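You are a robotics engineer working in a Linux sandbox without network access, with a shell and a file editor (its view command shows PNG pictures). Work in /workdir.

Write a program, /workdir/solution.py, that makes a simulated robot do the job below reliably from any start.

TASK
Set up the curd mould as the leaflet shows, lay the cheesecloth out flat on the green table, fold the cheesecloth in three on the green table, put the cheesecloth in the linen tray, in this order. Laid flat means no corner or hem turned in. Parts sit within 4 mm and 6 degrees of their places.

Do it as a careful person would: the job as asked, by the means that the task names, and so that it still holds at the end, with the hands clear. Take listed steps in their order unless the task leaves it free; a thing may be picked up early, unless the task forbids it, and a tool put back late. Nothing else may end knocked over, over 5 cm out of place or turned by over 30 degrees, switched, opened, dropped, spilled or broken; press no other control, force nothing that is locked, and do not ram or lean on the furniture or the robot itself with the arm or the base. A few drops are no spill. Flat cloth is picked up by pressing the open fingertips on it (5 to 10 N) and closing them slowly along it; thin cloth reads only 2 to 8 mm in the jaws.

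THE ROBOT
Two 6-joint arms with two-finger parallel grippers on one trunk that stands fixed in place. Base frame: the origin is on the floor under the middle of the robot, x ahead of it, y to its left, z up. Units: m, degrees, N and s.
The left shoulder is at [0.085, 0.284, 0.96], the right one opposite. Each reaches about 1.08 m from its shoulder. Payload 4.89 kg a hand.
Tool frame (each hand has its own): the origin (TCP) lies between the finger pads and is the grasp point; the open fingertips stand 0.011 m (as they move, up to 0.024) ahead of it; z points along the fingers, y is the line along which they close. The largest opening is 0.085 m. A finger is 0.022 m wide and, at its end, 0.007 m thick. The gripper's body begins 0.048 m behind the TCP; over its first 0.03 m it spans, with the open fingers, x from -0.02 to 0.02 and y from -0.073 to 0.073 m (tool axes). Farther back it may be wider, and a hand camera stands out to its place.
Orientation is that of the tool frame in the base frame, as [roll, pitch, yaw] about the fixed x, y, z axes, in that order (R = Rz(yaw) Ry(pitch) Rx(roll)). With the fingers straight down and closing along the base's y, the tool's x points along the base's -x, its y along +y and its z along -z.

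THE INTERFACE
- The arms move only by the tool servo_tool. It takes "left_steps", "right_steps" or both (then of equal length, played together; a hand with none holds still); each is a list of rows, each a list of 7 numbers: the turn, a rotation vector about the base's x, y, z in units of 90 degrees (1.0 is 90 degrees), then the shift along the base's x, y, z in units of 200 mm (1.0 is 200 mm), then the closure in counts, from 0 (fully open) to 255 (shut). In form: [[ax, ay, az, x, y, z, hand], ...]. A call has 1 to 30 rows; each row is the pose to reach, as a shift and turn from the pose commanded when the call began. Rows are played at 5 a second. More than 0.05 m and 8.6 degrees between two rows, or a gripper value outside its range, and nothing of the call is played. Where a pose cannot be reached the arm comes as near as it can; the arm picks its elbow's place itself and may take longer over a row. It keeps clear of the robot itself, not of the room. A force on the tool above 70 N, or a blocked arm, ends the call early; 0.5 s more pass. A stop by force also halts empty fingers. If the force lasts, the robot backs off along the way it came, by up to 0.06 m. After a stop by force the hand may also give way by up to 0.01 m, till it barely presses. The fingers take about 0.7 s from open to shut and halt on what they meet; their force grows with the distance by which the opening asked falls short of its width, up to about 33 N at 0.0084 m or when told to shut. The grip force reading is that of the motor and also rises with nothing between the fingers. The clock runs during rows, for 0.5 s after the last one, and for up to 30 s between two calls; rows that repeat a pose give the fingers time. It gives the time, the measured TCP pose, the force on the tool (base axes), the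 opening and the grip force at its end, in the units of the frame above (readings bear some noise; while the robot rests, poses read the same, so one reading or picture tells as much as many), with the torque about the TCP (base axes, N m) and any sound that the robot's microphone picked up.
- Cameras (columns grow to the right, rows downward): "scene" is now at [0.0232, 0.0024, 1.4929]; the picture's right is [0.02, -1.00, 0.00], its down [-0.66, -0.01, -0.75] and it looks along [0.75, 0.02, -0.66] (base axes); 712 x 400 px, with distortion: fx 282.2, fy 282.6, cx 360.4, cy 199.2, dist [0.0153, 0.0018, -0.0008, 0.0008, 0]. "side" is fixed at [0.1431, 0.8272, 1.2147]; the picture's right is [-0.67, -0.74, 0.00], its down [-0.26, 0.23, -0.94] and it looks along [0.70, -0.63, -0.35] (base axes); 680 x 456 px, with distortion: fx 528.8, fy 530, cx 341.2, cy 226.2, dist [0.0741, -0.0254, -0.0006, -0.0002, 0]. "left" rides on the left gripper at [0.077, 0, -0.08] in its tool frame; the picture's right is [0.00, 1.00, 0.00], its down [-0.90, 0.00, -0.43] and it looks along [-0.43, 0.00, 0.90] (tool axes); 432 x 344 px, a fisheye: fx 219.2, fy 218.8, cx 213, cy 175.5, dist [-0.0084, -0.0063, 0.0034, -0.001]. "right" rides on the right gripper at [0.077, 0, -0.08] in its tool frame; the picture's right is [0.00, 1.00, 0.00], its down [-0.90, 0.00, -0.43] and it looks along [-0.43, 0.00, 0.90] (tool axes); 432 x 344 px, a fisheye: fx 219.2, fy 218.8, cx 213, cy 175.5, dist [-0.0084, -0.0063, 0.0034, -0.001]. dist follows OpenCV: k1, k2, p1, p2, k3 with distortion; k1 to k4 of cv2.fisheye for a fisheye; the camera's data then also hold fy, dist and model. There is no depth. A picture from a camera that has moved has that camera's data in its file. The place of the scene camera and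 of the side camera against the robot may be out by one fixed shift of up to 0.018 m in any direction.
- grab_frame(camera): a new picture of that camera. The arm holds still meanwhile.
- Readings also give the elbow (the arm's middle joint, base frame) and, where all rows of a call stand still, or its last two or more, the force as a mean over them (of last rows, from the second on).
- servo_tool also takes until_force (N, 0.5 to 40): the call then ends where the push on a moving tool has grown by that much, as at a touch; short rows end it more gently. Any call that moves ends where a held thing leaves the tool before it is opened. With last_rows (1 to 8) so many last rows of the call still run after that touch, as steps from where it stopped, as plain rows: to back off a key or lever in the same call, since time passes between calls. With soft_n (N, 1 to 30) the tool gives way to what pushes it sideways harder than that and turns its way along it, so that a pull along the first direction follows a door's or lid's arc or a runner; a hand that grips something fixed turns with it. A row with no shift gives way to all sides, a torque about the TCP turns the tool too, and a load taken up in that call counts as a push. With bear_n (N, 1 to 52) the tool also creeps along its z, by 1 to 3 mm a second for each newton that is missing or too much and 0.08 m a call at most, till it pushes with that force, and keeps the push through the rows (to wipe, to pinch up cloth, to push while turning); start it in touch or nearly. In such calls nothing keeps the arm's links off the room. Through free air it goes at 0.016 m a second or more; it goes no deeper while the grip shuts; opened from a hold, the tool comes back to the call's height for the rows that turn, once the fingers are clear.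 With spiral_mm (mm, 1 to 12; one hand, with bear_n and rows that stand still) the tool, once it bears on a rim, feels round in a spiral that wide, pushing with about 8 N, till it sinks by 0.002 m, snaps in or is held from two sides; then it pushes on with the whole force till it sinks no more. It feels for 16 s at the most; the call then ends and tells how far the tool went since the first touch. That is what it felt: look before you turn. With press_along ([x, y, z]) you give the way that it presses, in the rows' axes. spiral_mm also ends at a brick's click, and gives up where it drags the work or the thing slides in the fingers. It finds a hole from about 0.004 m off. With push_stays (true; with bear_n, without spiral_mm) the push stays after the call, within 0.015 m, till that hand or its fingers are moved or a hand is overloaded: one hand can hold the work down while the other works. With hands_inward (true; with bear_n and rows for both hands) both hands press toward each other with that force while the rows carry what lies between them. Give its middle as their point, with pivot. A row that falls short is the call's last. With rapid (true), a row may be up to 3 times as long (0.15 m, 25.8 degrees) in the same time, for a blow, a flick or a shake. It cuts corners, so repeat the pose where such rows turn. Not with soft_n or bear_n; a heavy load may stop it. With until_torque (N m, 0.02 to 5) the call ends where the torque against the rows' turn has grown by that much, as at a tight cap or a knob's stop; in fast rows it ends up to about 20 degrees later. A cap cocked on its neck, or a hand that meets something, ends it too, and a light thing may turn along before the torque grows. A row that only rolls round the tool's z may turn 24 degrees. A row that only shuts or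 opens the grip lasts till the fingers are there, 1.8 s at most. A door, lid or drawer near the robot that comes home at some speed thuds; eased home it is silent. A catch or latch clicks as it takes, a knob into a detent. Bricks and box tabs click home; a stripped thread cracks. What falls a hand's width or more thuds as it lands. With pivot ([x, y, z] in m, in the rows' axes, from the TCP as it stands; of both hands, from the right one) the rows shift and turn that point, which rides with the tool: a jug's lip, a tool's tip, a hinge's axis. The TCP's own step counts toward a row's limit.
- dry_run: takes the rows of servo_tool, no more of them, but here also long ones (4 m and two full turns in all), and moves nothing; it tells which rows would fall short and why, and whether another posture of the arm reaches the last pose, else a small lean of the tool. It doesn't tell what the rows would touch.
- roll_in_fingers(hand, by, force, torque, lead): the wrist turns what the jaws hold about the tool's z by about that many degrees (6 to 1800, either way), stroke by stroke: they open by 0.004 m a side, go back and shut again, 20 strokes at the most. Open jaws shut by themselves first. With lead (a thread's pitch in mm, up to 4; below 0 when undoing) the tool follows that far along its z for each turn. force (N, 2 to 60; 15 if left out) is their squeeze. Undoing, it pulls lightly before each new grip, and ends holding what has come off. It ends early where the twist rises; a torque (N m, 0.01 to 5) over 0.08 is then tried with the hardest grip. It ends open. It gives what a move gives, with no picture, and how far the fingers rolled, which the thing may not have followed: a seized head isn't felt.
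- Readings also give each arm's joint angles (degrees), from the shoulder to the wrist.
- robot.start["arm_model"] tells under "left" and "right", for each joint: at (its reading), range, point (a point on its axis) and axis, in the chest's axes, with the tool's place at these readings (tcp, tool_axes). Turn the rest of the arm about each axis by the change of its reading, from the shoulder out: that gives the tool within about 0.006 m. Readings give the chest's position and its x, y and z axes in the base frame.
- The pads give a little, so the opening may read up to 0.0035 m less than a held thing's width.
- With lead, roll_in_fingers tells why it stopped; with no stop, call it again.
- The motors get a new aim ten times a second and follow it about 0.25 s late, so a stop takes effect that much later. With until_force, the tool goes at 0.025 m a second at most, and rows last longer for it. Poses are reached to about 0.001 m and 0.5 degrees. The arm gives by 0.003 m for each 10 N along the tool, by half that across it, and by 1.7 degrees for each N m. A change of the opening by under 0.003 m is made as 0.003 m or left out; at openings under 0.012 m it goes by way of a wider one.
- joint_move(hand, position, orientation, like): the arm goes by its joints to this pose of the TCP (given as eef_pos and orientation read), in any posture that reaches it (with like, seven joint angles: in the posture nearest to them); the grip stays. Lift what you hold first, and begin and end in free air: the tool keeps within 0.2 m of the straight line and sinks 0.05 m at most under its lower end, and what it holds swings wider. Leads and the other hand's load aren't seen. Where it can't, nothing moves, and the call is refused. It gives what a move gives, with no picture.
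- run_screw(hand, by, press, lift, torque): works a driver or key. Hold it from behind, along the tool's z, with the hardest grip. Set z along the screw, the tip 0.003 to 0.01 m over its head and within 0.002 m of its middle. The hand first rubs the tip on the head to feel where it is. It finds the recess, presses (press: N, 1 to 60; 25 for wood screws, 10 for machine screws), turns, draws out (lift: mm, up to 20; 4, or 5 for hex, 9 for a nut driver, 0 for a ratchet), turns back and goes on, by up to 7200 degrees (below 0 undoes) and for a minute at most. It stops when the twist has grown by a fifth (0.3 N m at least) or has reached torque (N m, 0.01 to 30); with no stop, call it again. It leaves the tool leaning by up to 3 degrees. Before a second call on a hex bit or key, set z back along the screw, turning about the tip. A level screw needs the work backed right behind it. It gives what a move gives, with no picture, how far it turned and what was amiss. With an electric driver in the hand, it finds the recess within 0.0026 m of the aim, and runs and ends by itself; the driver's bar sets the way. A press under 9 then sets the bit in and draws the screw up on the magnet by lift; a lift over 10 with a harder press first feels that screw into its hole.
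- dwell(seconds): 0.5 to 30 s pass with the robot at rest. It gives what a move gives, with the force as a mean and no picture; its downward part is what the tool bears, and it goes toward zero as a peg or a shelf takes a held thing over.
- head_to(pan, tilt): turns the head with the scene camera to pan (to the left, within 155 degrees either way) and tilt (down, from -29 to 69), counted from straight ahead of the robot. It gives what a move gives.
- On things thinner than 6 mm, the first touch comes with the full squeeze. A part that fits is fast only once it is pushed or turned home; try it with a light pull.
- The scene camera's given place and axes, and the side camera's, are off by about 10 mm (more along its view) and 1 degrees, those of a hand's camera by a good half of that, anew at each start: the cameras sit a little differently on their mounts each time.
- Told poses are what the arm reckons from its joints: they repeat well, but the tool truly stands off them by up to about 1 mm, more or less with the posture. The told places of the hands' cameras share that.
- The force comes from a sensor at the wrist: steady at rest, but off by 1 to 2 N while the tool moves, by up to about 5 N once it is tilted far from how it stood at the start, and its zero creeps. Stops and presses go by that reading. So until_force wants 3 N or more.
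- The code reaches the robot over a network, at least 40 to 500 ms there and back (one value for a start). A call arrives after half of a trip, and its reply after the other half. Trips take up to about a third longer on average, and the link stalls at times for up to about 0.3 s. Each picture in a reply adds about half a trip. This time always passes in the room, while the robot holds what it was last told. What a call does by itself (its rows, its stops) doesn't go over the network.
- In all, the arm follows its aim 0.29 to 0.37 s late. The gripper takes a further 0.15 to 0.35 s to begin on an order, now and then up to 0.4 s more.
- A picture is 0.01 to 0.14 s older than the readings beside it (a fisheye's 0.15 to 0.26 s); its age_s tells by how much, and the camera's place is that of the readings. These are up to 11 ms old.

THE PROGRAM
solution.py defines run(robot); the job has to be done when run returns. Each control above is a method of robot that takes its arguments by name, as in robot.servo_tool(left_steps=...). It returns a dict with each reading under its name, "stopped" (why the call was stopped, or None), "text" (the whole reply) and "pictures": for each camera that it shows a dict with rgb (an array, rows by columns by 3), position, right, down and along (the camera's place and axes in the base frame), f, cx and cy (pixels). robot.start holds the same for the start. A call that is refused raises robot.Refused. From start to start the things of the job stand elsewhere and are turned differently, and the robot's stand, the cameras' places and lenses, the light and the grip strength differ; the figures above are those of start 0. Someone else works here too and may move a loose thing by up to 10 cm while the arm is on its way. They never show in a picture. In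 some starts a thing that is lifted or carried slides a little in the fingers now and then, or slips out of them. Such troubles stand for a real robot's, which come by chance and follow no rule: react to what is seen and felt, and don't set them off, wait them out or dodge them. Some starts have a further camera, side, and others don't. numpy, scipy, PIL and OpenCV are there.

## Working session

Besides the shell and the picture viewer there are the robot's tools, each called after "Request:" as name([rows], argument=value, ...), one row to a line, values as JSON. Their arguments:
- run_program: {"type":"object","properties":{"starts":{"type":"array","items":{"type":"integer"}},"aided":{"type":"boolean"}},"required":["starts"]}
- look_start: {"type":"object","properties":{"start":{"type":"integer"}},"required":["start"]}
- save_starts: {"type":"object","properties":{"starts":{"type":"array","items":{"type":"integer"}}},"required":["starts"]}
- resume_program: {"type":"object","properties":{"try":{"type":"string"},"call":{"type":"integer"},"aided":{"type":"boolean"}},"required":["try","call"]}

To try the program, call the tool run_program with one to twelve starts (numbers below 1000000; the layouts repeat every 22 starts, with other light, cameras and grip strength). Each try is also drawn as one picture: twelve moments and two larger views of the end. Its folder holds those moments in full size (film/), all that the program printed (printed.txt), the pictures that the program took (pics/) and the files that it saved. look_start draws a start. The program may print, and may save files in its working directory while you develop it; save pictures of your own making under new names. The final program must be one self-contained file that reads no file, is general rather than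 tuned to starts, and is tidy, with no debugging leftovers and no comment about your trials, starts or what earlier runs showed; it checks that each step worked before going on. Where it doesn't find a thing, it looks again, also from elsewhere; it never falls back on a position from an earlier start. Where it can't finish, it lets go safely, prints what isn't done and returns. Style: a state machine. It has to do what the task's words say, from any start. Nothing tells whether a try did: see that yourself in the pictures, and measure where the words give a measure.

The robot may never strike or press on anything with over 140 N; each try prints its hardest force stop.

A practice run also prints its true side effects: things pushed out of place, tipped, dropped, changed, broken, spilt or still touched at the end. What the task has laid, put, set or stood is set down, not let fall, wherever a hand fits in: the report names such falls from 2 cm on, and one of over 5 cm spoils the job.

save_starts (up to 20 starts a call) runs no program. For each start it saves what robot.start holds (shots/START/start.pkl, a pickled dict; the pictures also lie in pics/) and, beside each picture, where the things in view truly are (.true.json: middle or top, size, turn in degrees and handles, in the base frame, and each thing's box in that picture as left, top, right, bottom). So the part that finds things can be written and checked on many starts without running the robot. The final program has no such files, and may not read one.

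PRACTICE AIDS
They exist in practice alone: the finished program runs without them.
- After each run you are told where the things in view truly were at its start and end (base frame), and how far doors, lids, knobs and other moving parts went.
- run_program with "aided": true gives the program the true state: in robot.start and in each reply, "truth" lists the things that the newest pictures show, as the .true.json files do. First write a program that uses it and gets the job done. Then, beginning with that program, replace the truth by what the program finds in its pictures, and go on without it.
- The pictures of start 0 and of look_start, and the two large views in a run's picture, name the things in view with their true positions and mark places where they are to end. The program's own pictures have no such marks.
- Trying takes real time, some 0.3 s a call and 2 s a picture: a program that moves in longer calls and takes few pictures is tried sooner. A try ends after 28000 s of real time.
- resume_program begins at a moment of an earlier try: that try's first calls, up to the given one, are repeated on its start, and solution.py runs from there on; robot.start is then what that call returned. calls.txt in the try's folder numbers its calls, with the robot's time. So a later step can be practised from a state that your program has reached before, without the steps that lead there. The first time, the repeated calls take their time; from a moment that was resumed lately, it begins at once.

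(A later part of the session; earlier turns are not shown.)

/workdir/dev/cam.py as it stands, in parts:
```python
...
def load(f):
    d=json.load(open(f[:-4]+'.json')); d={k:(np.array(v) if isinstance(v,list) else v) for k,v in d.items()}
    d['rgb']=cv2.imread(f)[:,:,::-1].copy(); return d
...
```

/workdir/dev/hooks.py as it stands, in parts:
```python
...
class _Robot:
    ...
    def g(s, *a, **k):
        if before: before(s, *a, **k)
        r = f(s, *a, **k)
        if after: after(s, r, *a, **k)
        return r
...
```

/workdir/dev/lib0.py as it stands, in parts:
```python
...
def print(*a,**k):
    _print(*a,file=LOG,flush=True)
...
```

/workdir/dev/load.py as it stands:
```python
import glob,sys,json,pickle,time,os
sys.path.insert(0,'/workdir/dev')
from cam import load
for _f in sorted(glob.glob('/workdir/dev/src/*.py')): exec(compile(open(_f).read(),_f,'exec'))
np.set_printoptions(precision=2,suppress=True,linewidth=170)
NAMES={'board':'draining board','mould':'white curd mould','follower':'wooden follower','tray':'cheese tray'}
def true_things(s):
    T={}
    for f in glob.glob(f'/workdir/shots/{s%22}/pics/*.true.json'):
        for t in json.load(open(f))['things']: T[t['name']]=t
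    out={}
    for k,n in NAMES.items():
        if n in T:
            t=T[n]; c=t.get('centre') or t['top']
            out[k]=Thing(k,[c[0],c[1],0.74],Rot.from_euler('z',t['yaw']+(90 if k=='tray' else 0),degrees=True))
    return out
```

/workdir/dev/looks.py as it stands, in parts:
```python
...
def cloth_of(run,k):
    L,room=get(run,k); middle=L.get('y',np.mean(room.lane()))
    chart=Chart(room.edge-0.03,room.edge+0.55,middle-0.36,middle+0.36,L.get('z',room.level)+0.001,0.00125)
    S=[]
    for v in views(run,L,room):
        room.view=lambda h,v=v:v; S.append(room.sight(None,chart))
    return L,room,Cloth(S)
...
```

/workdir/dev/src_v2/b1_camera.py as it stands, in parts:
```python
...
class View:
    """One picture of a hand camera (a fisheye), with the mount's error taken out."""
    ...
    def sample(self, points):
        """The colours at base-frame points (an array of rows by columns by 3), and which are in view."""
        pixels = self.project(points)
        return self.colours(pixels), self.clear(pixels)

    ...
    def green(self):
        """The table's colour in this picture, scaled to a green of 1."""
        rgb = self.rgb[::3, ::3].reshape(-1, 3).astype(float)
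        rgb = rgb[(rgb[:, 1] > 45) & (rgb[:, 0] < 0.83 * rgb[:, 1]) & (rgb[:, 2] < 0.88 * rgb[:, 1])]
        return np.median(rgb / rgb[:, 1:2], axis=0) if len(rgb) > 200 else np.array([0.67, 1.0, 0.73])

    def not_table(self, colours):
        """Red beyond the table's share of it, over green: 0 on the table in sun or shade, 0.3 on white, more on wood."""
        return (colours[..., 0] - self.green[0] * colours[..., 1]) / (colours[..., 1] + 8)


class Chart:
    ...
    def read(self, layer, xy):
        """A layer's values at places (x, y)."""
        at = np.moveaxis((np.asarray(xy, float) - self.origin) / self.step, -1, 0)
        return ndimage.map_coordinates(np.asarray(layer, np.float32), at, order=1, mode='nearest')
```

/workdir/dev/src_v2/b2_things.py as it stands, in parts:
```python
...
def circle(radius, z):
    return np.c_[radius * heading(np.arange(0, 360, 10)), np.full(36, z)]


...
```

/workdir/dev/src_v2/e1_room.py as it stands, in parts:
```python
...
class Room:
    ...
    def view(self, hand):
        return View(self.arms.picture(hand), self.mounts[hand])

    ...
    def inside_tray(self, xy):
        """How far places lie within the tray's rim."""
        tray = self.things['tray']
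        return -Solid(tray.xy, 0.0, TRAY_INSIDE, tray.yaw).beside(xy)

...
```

View /workdir/v/a.png

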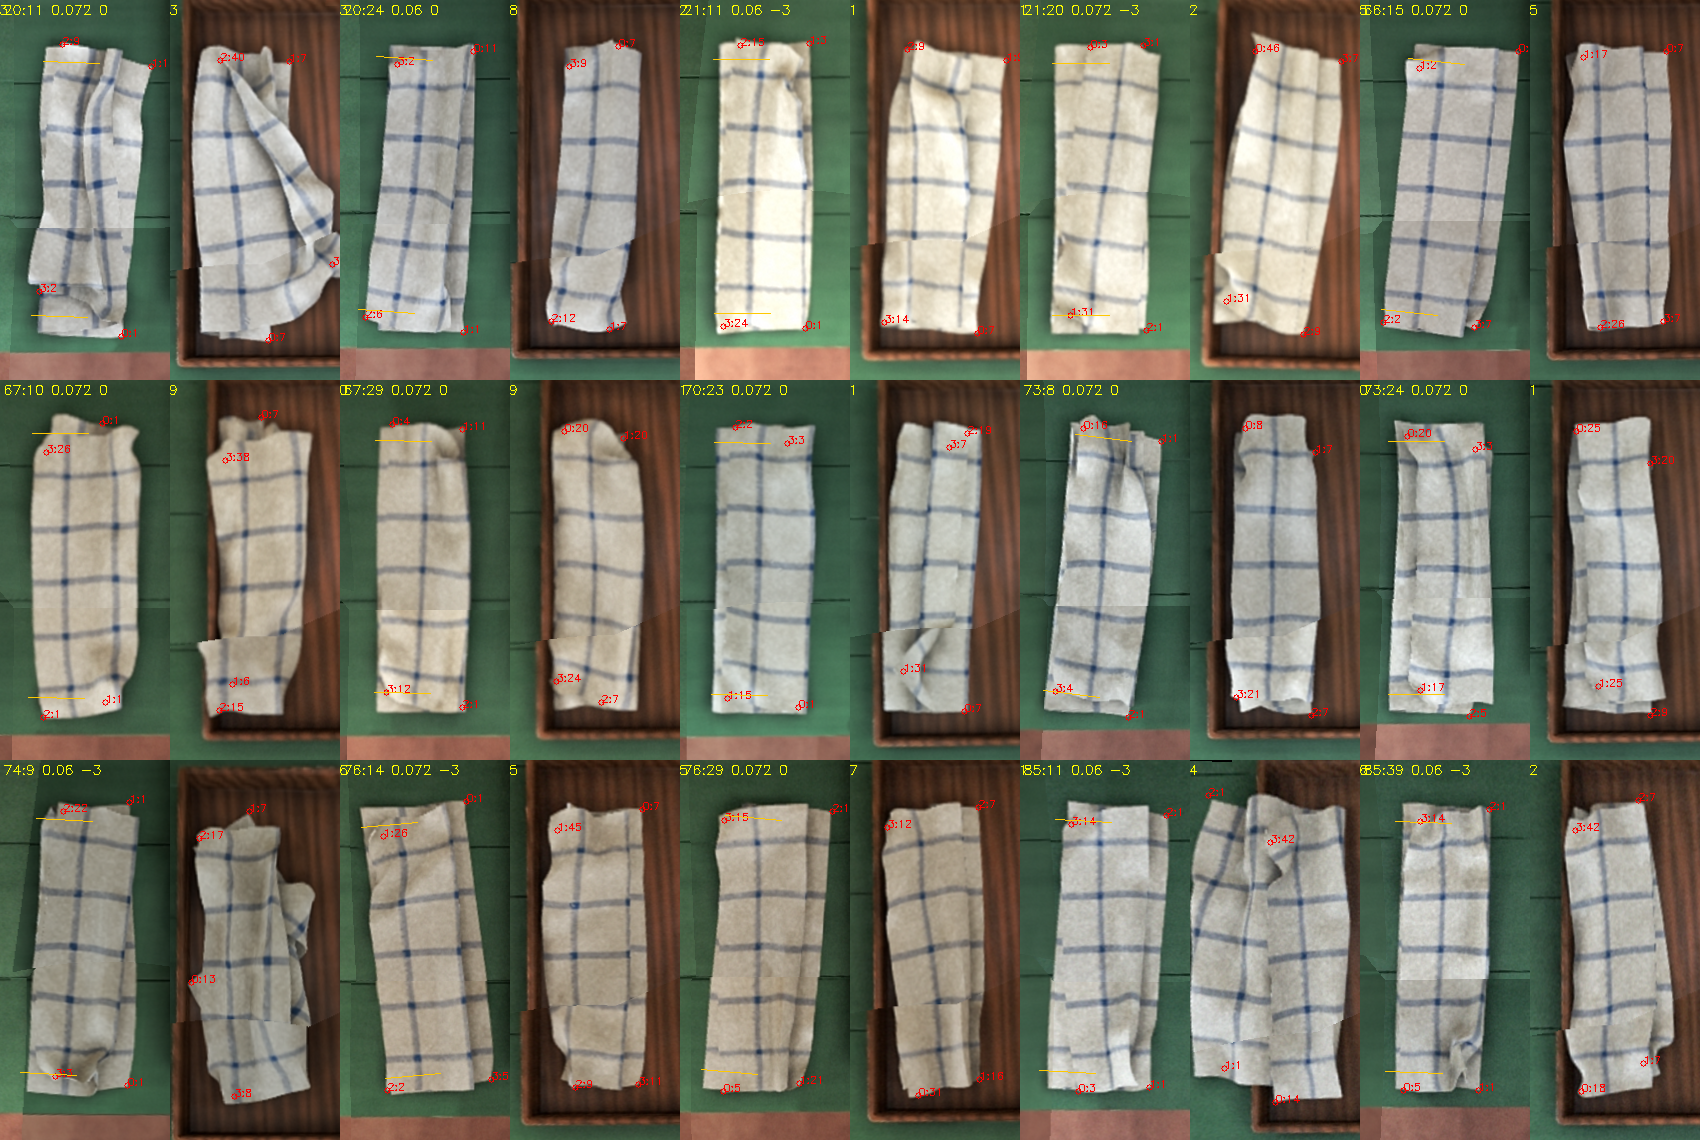

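```bash
cd /workdir; cat > /tmp/t.py <<'E'
exec(open('/workdir/dev/looks.py').read().split("if __name__")[0])
for run,k in (('036_start20',24),('036_start21',11),('036_start66',15),('036_start73',8),('036_start70',23),('036_start85',39),('036_start67',29)):
    L,room,c=cloth_of(run,k)
    ins=room.inside_tray(c.chart.xy)>0.0
    out=[]
    for s in c.sights:
        col,seen=s.view.sample(c.chart.points); m=seen&ins&~ndimage.binary_dilation(s.mask,iterations=4)
        hue=s.view.not_table(col)[m]; b=(col[...,2]/col[...,1]-s.view.green[2])[m]
        out.append('hue %s b %s g %s bare %.2f'%(np.percentile(hue,[5,50]),np.percentile(b,[50,95]),np.percentile(col[...,1][m],[5,50]).astype(int),s.bare[m].mean()))
    print(run,c.sides,'%.2f'%c.share,'in %.3f'%room.inside_tray(c.points).min(),*out[::2])
E
python /tmp/t.py; for s in 21 66; do awk '/^TRIAL/{f=1} f&&/^#/{print} /check_tray/{if(f)exit}' runs/036_start$s/log.txt | cut -c1-190 | tail -3; done; awk '/^TRIAL/{n++} n==2&&/^#/{print} /check_tray/{if(n==2)exit}' runs/036_start21/log.txt | cut -c1-190 | tail -3; grep -h calib runs/036_start21/log.txt; python - <<'E'
import cv2,numpy as np
cv2.imwrite('/workdir/v/b.png',np.hstack([cv2.imread('/workdir/runs/036_start80/pics/%s.png'%n) for n in ('023_left','025_left','028_left','030_left')]))
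E
```

```text
036_start20 [0.1  0.34] 0.29 in 0.013 hue [0.58 0.7 ] b [0.03 0.12] g [29 56] bare 0.50 hue [0.58 0.72] b [0.01 0.11] g [31 56] bare 0.62
036_start21 [0.13 0.33] 0.37 in 0.013 hue [0.64 0.73] b [0.01 0.09] g [42 74] bare 0.70 hue [0.63 0.75] b [0.   0.08] g [41 73] bare 0.84
036_start66 [0.12 0.34] 0.34 in -0.003 hue [0.6 0.7] b [0.   0.09] g [24 53] bare 0.52 hue [0.56 0.72] b [-0.01  0.1 ] g [27 55] bare 0.62
036_start73 [0.11 0.36] 0.33 in 0.000 hue [0.56 0.66] b [0.01 0.09] g [24 55] bare 0.20 hue [0.57 0.67] b [-0.02  0.07] g [29 59] bare 0.25
036_start70 [0.11 0.35] 0.33 in -0.009 hue [0.59 0.69] b [0.02 0.09] g [31 65] bare 0.40 hue [0.59 0.7 ] b [0.   0.08] g [31 60] bare 0.53
036_start85 [0.35 0.12] 0.34 in -0.012 hue [0.57 0.68] b [0.02 0.1 ] g [30 66] bare 0.35 hue [0.56 0.69] b [-0.01  0.08] g [28 60] bare 0.44
036_start67 [0.34 0.1 ] 0.31 in -0.003 hue [0.62 0.74] b [0.01 0.08] g [29 59] bare 0.73 hue [0.63 0.76] b [-0.02  0.06] g [27 54] bare 0.81
#247 t=502 r=1370 n30  L [0.6747, -0.2765, 0.8261] F[0.4, -0.7, -1.0] w0.0060 g22 R [0.9525, -0.2762, 0.8267] F[1.0, 1.5, 1.7] w0.0032 g7 
#248 t=504 r=1380 n5  L [0.6735, -0.2372, 0.7847] F[0.1, -0.8, -0.9] w0.0060 g22 R [0.9521, -0.2368, 0.784] F[0.8, 1.7, 1.9] w0.0032 g7 
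#249 t=507 r=1395 n13  L [0.6717, -0.2303, 0.9064] F[-0.1, -0.8, -1.3] w0.0300 g0 R [0.9453, -0.2306, 0.9061] F[1.3, 1.7, 0.8] w0.0296 g0 
#314 t=548 r=1491 n30  L [0.6743, -0.2628, 0.8095] F[1.0, -0.1, 0.1] w0.0059 g11 R [0.9505, -0.2613, 0.8103] F[0.9, -2.4, -1.4] w0.0039 g20 
#315 t=550 r=1500 n3  L [0.6726, -0.2397, 0.7859] F[1.4, -0.7, 0.5] w0.0059 g11 R [0.9497, -0.2388, 0.7846] F[0.7, -1.9, -0.8] w0.0039 g20 
#316 t=553 r=1514 n13  L [0.6717, -0.2314, 0.9055] F[1.1, -0.4, -0.5] w0.0296 g0 R [0.9436, -0.232, 0.9066] F[1.0, -1.2, -1.0] w0.0293 g0 
#397 t=811 r=2407 n30  L [0.6766, -0.2713, 0.8352] F[0.2, -0.5, -1.3] w0.0044 g24 R [0.9517, -0.28, 0.8344] F[0.5, 1.9, 2.1] w0.0024 g15 
#398 t=813 r=2421 n6  L [0.6778, -0.225, 0.7847] F[-0.1, -0.6, -1.0] w0.0044 g24 R [0.953, -0.2328, 0.7859] F[0.4, 1.5, 2.1] w0.0024 g16 
#399 t=817 r=2445 n13  L [0.6765, -0.2163, 0.906] F[0.2, -0.8, -1.4] w0.0296 g0 R [0.945, -0.2269, 0.9051] F[1.2, 2.3, 0.9] w0.0291 g0 
   calib tray err [0.7 1.3 0.2] tilt 0.0/0 seen 0.99 [-0.244 -0.112 -0.068] [ 0.904  3.259 -5.09 ] 0.7402000360971551
   calib board err [1.7 1.2 0.2] tilt 0.0/0 seen 1.00 [0.575 0.184 0.072] [-0.506  4.036 -0.628] 0.7402000360971551
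```

View /workdir/v/b.png

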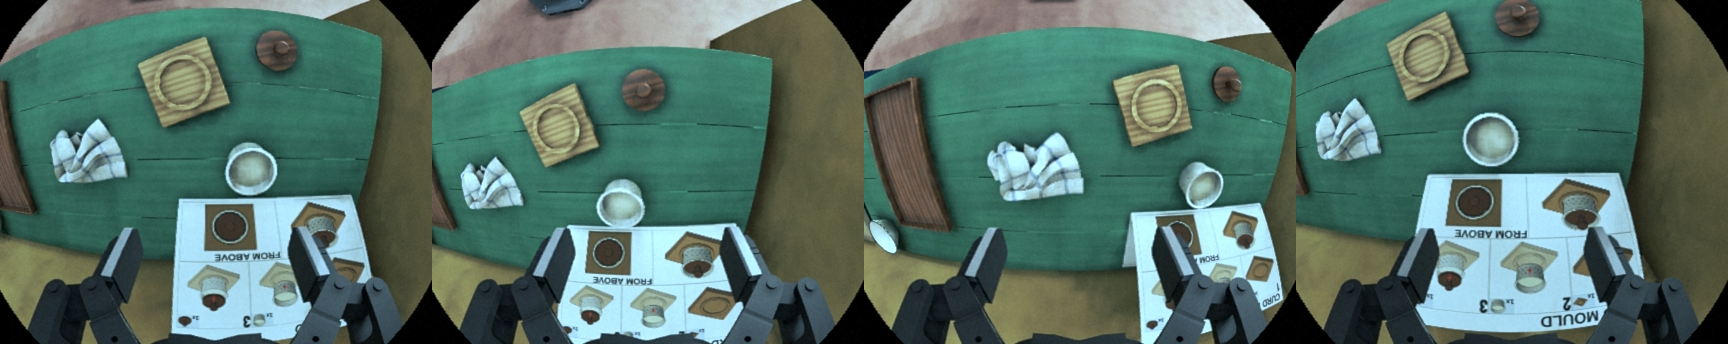

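Request:
save_starts(starts=[200,201,202,203,204,205,206,207,208,209,210,211,212,213,214,215,216,217,218,219])

```text
shots/200: start.pkl, pics/000_scene.true.json, pics/000_right.true.json, pics/000_left.true.json, pics/000_side.true.json
shots/201: start.pkl, pics/000_scene.true.json, pics/000_right.true.json, pics/000_left.true.json, pics/000_side.true.json
shots/202: start.pkl, pics/000_scene.true.json, pics/000_right.true.json, pics/000_left.true.json, pics/000_side.true.json
shots/203: start.pkl, pics/000_scene.true.json, pics/000_right.true.json, pics/000_left.true.json, pics/000_side.true.json
shots/204: start.pkl, pics/000_scene.true.json, pics/000_right.true.json, pics/000_left.true.json, pics/000_side.true.json
shots/205: start.pkl, pics/000_scene.true.json, pics/000_right.true.json, pics/000_left.true.json, pics/000_side.true.json
shots/206: start.pkl, pics/000_scene.true.json, pics/000_right.true.json, pics/000_left.true.json, pics/000_side.true.json
shots/207: start.pkl, pics/000_scene.true.json, pics/000_right.true.json, pics/000_left.true.json, pics/000_side.true.json
shots/208: start.pkl, pics/000_scene.true.json, pics/000_right.true.json, pics/000_left.true.json, pics/000_side.true.json
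shots/209: start.pkl, pics/000_scene.true.json, pics/000_right.true.json, pics/000_left.true.json, pics/000_side.true.json
shots/210: start.pkl, pics/000_scene.true.json, pics/000_right.true.json, pics/000_left.true.json, pics/000_side.true.json
shots/211: start.pkl, pics/000_scene.true.json, pics/000_right.true.json, pics/000_left.true.json, pics/000_side.true.json
shots/212: start.pkl, pics/000_scene.true.json, pics/000_right.true.json, pics/000_left.true.json, pics/000_side.true.json
shots/213: start.pkl, pics/000_scene.true.json, pics/000_right.true.json, pics/000_left.true.json, pics/000_side.true.json
shots/214: start.pkl, pics/000_scene.true.json, pics/000_right.true.json, pics/000_left.true.json, pics/000_side.true.json
shots/215: start.pkl, pics/000_scene.true.json, pics/000_right.true.json, pics/000_left.true.json, pics/000_side.true.json
shots/216: start.pkl, pics/000_scene.true.json, pics/000_right.true.json, pics/000_left.true.json, pics/000_side.true.json
shots/217: start.pkl, pics/000_scene.true.json, pics/000_right.true.json, pics/000_left.true.json, pics/000_side.true.json
shots/218: start.pkl, pics/000_scene.true.json, pics/000_right.true.json, pics/000_left.true.json, pics/000_side.true.json
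shots/219: start.pkl, pics/000_scene.true.json, pics/000_right.true.json, pics/000_left.true.json, pics/000_side.true.json
```

Request:
save_starts(starts=[220,221,222,223,224,225,226,227,228,229,230,231,232,233,234,235,236,237,238,80])

```text
shots/220: start.pkl, pics/000_scene.true.json, pics/000_right.true.json, pics/000_left.true.json, pics/000_side.true.json
shots/221: start.pkl, pics/000_scene.true.json, pics/000_right.true.json, pics/000_left.true.json, pics/000_side.true.json
shots/222: start.pkl, pics/000_scene.true.json, pics/000_right.true.json, pics/000_left.true.json, pics/000_side.true.json
shots/223: start.pkl, pics/000_scene.true.json, pics/000_right.true.json, pics/000_left.true.json, pics/000_side.true.json
shots/224: start.pkl, pics/000_scene.true.json, pics/000_right.true.json, pics/000_left.true.json, pics/000_side.true.json
shots/225: start.pkl, pics/000_scene.true.json, pics/000_right.true.json, pics/000_left.true.json, pics/000_side.true.json
shots/226: start.pkl, pics/000_scene.true.json, pics/000_right.true.json, pics/000_left.true.json, pics/000_side.true.json
shots/227: start.pkl, pics/000_scene.true.json, pics/000_right.true.json, pics/000_left.true.json, pics/000_side.true.json
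shots/228: start.pkl, pics/000_scene.true.json, pics/000_right.true.json, pics/000_left.true.json, pics/000_side.true.json
shots/229: start.pkl, pics/000_scene.true.json, pics/000_right.true.json, pics/000_left.true.json, pics/000_side.true.json
shots/230: start.pkl, pics/000_scene.true.json, pics/000_right.true.json, pics/000_left.true.json, pics/000_side.true.json
shots/231: start.pkl, pics/000_scene.true.json, pics/000_right.true.json, pics/000_left.true.json, pics/000_side.true.json
shots/232: start.pkl, pics/000_scene.true.json, pics/000_right.true.json, pics/000_left.true.json, pics/000_side.true.json
shots/233: start.pkl, pics/000_scene.true.json, pics/000_right.true.json, pics/000_left.true.json, pics/000_side.true.json
shots/234: start.pkl, pics/000_scene.true.json, pics/000_right.true.json, pics/000_left.true.json, pics/000_side.true.json
shots/235: start.pkl, pics/000_scene.true.json, pics/000_right.true.json, pics/000_left.true.json, pics/000_side.true.json
shots/236: start.pkl, pics/000_scene.true.json, pics/000_right.true.json, pics/000_left.true.json, pics/000_side.true.json
shots/237: start.pkl, pics/000_scene.true.json, pics/000_right.true.json, pics/000_left.true.json, pics/000_side.true.json
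shots/238: start.pkl, pics/000_scene.true.json, pics/000_right.true.json, pics/000_left.true.json, pics/000_side.true.json
shots/80: start.pkl, pics/000_scene.true.json, pics/000_right.true.json, pics/000_left.true.json, pics/000_side.true.json
```

```bash
cd /workdir; ls shots | tr '\n' ' '; ls shots/200/pics; cat dev/cam.py; cat dev/t_spot.py; head -c 900 shots/200/pics/000_left.true.json; df -h . | tail -1
```

```text
0 1 10 11 12 13 14 15 16 17 18 19 2 200 201 202 203 204 205 206 207 208 209 210 211 212 213 214 215 216 217 218 219 220 221 222 223 224 225 226 227 228 229 230 231 232 233 234 235 236 237 238 3 4 5 6 7 8 80 9 000_left.json
000_left.png
000_left.true.json
000_right.json
000_right.png
000_right.true.json
000_scene.json
000_scene.png
000_scene.true.json
000_side.json
000_side.png
000_side.true.json
import json,cv2,numpy as np
def load(f):
    d=json.load(open(f[:-4]+'.json')); d={k:(np.array(v) if isinstance(v,list) else v) for k,v in d.items()}
    d['rgb']=cv2.imread(f)[:,:,::-1].copy(); return d
def project(c,P):
    q=(np.asarray(P,float)-c['position'])@np.array([c['right'],c['down'],c['along']]).T
    k=c['dist']
    if c['model']=='fisheye':
        r=np.hypot(q[...,0],q[...,1])+1e-12; t=np.arctan2(r,q[...,2]); t2=t*t
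        s=t*(1+t2*(k[0]+t2*(k[1]+t2*(k[2]+t2*k[3]))))/r; x,y=q[...,0]*s,q[...,1]*s
    else:
        a,b=q[...,0]/q[...,2],q[...,1]/q[...,2]; r2=a*a+b*b; s=1+r2*(k[0]+r2*(k[1]+r2*k[4]))
        x=a*s+2*k[2]*a*b+k[3]*(r2+2*a*a); y=b*s+k[2]*(r2+2*b*b)+2*k[3]*a*b
    return np.stack([c['cx']+c['f']*x,c['cy']+c['fy']*y],-1)
def ortho(c,x0,x1,y0,y1,z=0.741,res=0.001):
    X,Y=np.meshgrid(np.arange(x1,x0,-res),np.arange(y1,y0,-res),indexing='ij')
    uv=project(c,np.stack([X,Y,np.full_like(X,z)],-1)).astype(np.float32)
    return cv2.remap(c['rgb'],uv[...,0],uv[...,1],cv2.INTER_CUBIC)
exec(open('/workdir/dev/load.py').read())
for s in (0,2,3,8,9,12):
    fs=[f for f in sorted(glob.glob(f'runs/008_start{s}/pics/*.png')) if '/000_' not in f]
    T=true_things(s); E={}
    for h,ff,k in (('left',fs[1:9:2],'board'),('right',fs[2:9:2],'tray')):
        P=[load(f) for f in ff]; t=time.time()
        g=guesses(k,View(P[0]),0.74)
        x,e=fit_outline(g[0],P,np.zeros(6),calibrate=True); E[h]=e
        print(s,h,len(g),(g[0].xy-T[k].xy)*1000,np.degrees(e[:3]),e[3:]*1000,(x.xy-T[k].xy)*1000,round(wrap(x.yaw-T[k].yaw,90),1),round(x.seen,2),'%.1fs'%(time.time()-t))
    for f in fs[1:10:2]:
        o=[]
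        for k in ('board','mould','follower'):
            F=[fit_outline(g,[load(f)],E['left'])[0] for g in guesses(k,View(load(f),E['left']),0.74)]
            o.append(k+' '+' '.join('%.2f%s'%(x.seen,np.round((x.xy-T[k].xy)*1000,1)) for x in F))
        print('    ',*o,sep=' | ')
{"time_s": 0.0, "things": [{"name": "draining board", "centre": [0.836, 0.204, 0.753], "size": [0.132, 0.132, 0.026], "yaw": 157.0, "tilt": 0, "foot_top_z": [0.74, 0.766], "box": [126, 166, 204, 244]}, {"name": "white curd mould", "centre": [0.814, 0.483, 0.769], "size": [0.094, 0.094, 0.058], "yaw": -85.0, "tilt": 0, "foot_top_z": [0.74, 0.798], "box": [283, 177, 337, 233]}, {"name": "wooden follower", "centre": [0.728, 0.359, 0.762], "size": [0.077, 0.077, 0.045], "yaw": 10.0, "tilt": 0, "foot_top_z": [0.74, 0.785], "box": [221, 130, 267, 176]}, {"name": "cheesecloth", "centre": [0.866, -0.111, 0.763], "corners": [[0.835, -0.008, 0.758], [0.819, -0.186, 0.748], [0.893, -0.189, 0.744], [0.908, -0.021, 0.748]], "top_z": 0.81, "own_corners": [[0.818, -0.105, 0.741], [0.893, -0.189, 0.744], [0.837, -0.107, 0.785], [0.871, -0.017, 0.741]], "lies_open": 0.18, "box": [19, 189, 79, 245]}, {"na/dev/vda        252G  4.2G   77G   6% /
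```

```bash
cd /workdir; cat > dev/t_col.py <<'E'
exec(open('/workdir/dev/load.py').read())
R=[]
for f in sorted(glob.glob('shots/*/pics/000_left.png')+glob.glob('shots/*/pics/000_right.png')):
    v=View(load(f)); T={t['name']:t for t in json.load(open(f[:-4]+'.true.json'))['things']}; o={'f':f,'green':v.green}
    def at(P):
        col,seen=v.sample(np.array(P)[None]); return np.median(col[seen],axis=0) if seen.mean()>0.7 else None
    for n,r,z in (('draining board',0.02,0.76),('wooden follower',0.027,0.753),('white curd mould',0.0445,0.798),('cheesecloth',0.02,0.78),('linen tray',0.04,0.746)):
        if n in T and 'centre' in T[n]:
            c=at(circle(r,z)+[*T[n]['centre'][:2],0])
            if c is not None: o[n]=c
    if 'cheesecloth' in T:
        c=at(circle(0.02,0.74)+[0.66,T['cheesecloth']['centre'][1],0])
        if c is not None: o['table']=c
    R.append(o)
G=np.array([o['green'] for o in R]); print('green',np.percentile(G,[0,5,50,95,100],axis=0).T)
G=np.array([o['table']/o['table'][1]/o['green'] for o in R if 'table' in o]); print('table/green',np.percentile(G,[0,5,50,95,100],axis=0).T)
N=np.array([0.67,1,0.73])
for n in ('table','draining board','wooden follower','white curd mould','cheesecloth','linen tray'):
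    S=[o for o in R if n in o]; C=np.array([o[n] for o in S]); Gr=np.array([o['green'] for o in S]); W=C/Gr*N
    P=lambda a:np.percentile(a,[0,3,50,97,100])
    print(n,len(S),'G',P(C[:,1]).astype(int),'hue',P((C[:,0]-Gr[:,0]*C[:,1])/(C[:,1]+8)),'-> ',P((W[:,0]-0.67*W[:,1])/(W[:,1]+8)),' blue',P(C[:,2]/C[:,1]-Gr[:,2]),'->',P(W[:,2]/W[:,1]-0.73))
for o in R:
    if '/80/' in o['f']: print(o)
print(sorted((round(o['green'][0],2),round(o['green'][2],2),o['f'][6:10]) for o in R)[::12])
E
python dev/t_col.py
```

```text
green [[0.48 0.63 0.66 0.69 0.72]
 [1.   1.   1.   1.   1.  ]
 [0.67 0.7  0.74 0.77 0.86]]
table/green [[0.96 0.97 0.99 1.01 1.03]
 [1.   1.   1.   1.   1.  ]
 [0.98 0.99 1.   1.02 1.03]]
table 105 G [ 74  86 104 127 139] hue [-0.03 -0.02 -0.01  0.01  0.02] ->  [-0.02 -0.02 -0.01  0.01  0.02]  blue [-0.01 -0.01  0.    0.01  0.02] -> [-0.01 -0.01  0.    0.01  0.02]
draining board 52 G [ 95 103 128 150 157] hue [0.51 0.61 0.65 0.73 0.74] ->  [0.61 0.62 0.67 0.72 0.73]  blue [-0.14 -0.14 -0.11 -0.09 -0.08] -> [-0.14 -0.13 -0.11 -0.09 -0.08]
wooden follower 68 G [41 47 57 69 96] hue [0.23 0.49 0.74 0.82 0.85] ->  [0.23 0.52 0.75 0.81 0.85]  blue [-0.11 -0.08 -0.04  0.    0.01] -> [-0.12 -0.08 -0.04  0.    0.01]
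white curd mould 21 G [117 127 176 223 249] hue [0.32 0.32 0.36 0.39 0.4 ] ->  [0.32 0.32 0.36 0.39 0.39]  blue [0.07 0.08 0.14 0.22 0.22] -> [0.06 0.08 0.14 0.22 0.22]
cheesecloth 33 G [115 124 186 254 254] hue [0.3  0.3  0.34 0.37 0.39] ->  [0.31 0.32 0.34 0.38 0.38]  blue [0.17 0.17 0.22 0.28 0.29] -> [0.16 0.17 0.22 0.28 0.29]
linen tray 8 G [65 65 72 81 82] hue [0.84 0.84 0.88 0.93 0.94] ->  [0.85 0.85 0.88 0.91 0.91]  blue [-0.07 -0.06 -0.03 -0.01 -0.01] -> [-0.07 -0.06 -0.03 -0.01 -0.01]
{'f': 'shots/80/pics/000_left.png', 'green': array([0.48, 1.  , 0.86]), 'draining board': array([137.52, 135.32,  96.6 ], dtype=float32), 'wooden follower': array([76.53, 69.08, 59.45], dtype=float32), 'table': array([ 54.56, 114.92,  98.14], dtype=float32)}
{'f': 'shots/80/pics/000_right.png', 'green': array([0.7, 1. , 0.7]), 'wooden follower': array([80.68, 49.46, 31.67], dtype=float32), 'table': array([ 71.57, 105.19,  72.62], dtype=float32)}
[(np.float64(0.48), np.float64(0.86), '80/p'), (np.float64(0.64), np.float64(0.73), '232/'), (np.float64(0.65), np.float64(0.74), '202/'), (np.float64(0.65), np.float64(0.77), '214/'), (np.float64(0.66), np.float64(0.73), '3/pi'), (np.float64(0.66), np.float64(0.77), '230/'), (np.float64(0.67), np.float64(0.74), '238/'), (np.float64(0.68), np.float64(0.71), '11/p'), (np.float64(0.68), np.float64(0.74), '225/'), (np.float64(0.69), np.float64(0.72), '8/pi')]
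```

```bash
cd /workdir; cat > /tmp/t.py <<'E'
exec(open('/workdir/dev/load.py').read())
import random
def green2(rgb):
    rgb = rgb[::3, ::3].reshape(-1, 3).astype(float)
    rgb = rgb[(rgb[:, 1] > 45) & (rgb[:, 1] < 250)]
    t = rgb / rgb[:, 1:2]
    t = t[(t[:, 0] < 0.92) & (t[:, 2] < 1.0) & (np.abs(t[:, 0] + t[:, 2] - 1.38) < 0.17)]
    return np.median(t,axis=0),len(t)
for d in sorted(glob.glob('runs/03[46]_start*')):
  for h in ('left','right'):
    F=sorted(glob.glob(d+'/pics/*_%s.png'%h)); F=F[:8]+F[8::max(1,len(F)//25)]
    G=np.array([View(load(f)).green for f in F]); G2=[green2(load(f)['rgb']) for f in F]; n=min(g[1] for g in G2); G2=np.array([g[0] for g in G2])
    if h=='left' or np.ptp(G,axis=0).max()>0.05: print(d[5:],h,G[:,0].min().round(2),G[:,0].max().round(2),G[:,2].min().round(2),G[:,2].max().round(2),'|',G2[:,0].min().round(2),G2[:,0].max().round(2),G2[:,2].min().round(2),G2[:,2].max().round(2),n)
E
python /tmp/t.py
```

```text
034_start44 left 0.69 0.71 0.73 0.74 | 0.69 0.71 0.73 0.74 4407
034_start45 left 0.69 0.71 0.74 0.75 | 0.69 0.71 0.74 0.75 4555
034_start46 left 0.71 0.74 0.69 0.7 | 0.71 0.74 0.69 0.7 4926
034_start47 left 0.64 0.66 0.72 0.74 | 0.64 0.66 0.72 0.74 1433
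034_start51 left 0.7 0.72 0.7 0.72 | 0.7 0.72 0.7 0.72 1600
034_start52 left 0.66 0.68 0.8 0.81 | 0.66 0.68 0.8 0.81 1683
034_start54 left 0.68 0.71 0.7 0.71 | 0.68 0.71 0.7 0.71 1603
034_start55 left 0.73 0.76 0.67 0.69 | 0.73 0.76 0.67 0.69 1620
034_start57 left 0.72 0.75 0.7 0.71 | 0.72 0.75 0.7 0.71 4197
034_start60 left 0.65 0.67 0.7 0.72 | 0.65 0.67 0.7 0.72 4024
034_start61 left 0.67 0.69 0.73 0.75 | 0.67 0.69 0.73 0.75 3875
034_start62 left 0.67 0.7 0.75 0.76 | 0.67 0.7 0.75 0.76 1511
036_start20 left 0.64 0.68 0.76 0.77 | 0.64 0.68 0.76 0.77 4338
036_start21 left 0.68 0.71 0.7 0.71 | 0.68 0.71 0.7 0.71 4143
036_start66 left 0.69 0.7 0.76 0.78 | 0.69 0.7 0.76 0.78 4827
036_start67 left 0.67 0.69 0.72 0.74 | 0.67 0.69 0.72 0.74 4717
036_start70 left 0.65 0.68 0.73 0.75 | 0.65 0.68 0.73 0.75 4140
036_start73 left 0.64 0.66 0.74 0.76 | 0.64 0.66 0.74 0.76 3994
036_start74 left 0.69 0.71 0.71 0.72 | 0.69 0.71 0.71 0.72 4017
036_start76 left 0.69 0.71 0.69 0.7 | 0.69 0.71 0.69 0.7 4403
036_start78 left 0.68 0.7 0.69 0.71 | 0.68 0.7 0.69 0.71 4758
036_start80 left 0.48 0.49 0.86 0.86 | 0.48 0.49 0.86 0.87 5386
036_start81 left 0.71 0.74 0.69 0.71 | 0.71 0.74 0.69 0.71 3930
036_start85 left 0.65 0.67 0.75 0.77 | 0.65 0.67 0.75 0.77 4902
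```

```bash
cd /workdir; cat > dev/t_ear2.py <<'E'
import pickle,glob,sys,numpy as np,re
R=[]
for d in sorted(sum([glob.glob('runs/%s_start*'%a) for a in sys.argv[1:]],[])):
    try: Ls=pickle.load(open(d+'/looks.pkl','rb'))
    except: continue
    def rad(L):
        T=np.array(L['truth']['own_corners']); m=(T[0,:2]+T[2,:2])/2; return T,np.linalg.norm(T[:,:2]-m,axis=1)
    for k,L in enumerate(Ls[:-2]):
        if not L['truth'] or L['truth']['lies_open']<0.94 or len(L.get('pinch',[]))!=2: continue
        if not 0.7<Ls[k+1]['truth']['lies_open']<0.9 or 'pinch' in Ls[k+1]: continue
        T,r=rad(L); T2,r2=rad(Ls[k+2])
        if T2[:,2].min()<0.735 or T[:,2].min()<0.735: continue
        for i in (1,3):
            p=any(np.linalg.norm(np.array(q[1])-T[i,:2])<0.07 for q in L['pinch'])
            R.append((p,r[i],r2[i]))
R=np.array(R)
for p in (0,1):
    for lo,hi in ((0,0.185),(0.185,0.2),(0.2,0.3)):
        Q=R[(R[:,0]==p)&(R[:,1]>=lo)&(R[:,1]<hi)]
        print('pinched' if p else 'far',lo,hi,len(Q),np.sort(np.int32(Q[:,2]*1000)))
E
python dev/t_ear2.py 036
```

```text
far 0 0.185 5 [178 189 192 221 227]
far 0.185 0.2 14 [173 178 187 189 191 192 195 204 207 207 208 217 220 224]
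far 0.2 0.3 38 [167 176 181 189 189 192 192 194 195 206 208 209 212 213 213 214 215 215
 215 216 216 217 218 218 218 218 220 220 221 221 222 222 222 223 223 225
 227 238]
pinched 0 0.185 4 [189 215 220 221]
pinched 0.185 0.2 10 [168 178 189 197 204 204 206 212 214 222]
pinched 0.2 0.3 43 [178 190 195 197 200 201 201 202 202 203 203 203 206 206 206 206 207 207
 207 208 208 208 208 209 209 210 210 211 211 212 212 212 212 213 213 213
 213 215 215 218 220 221 221]
```

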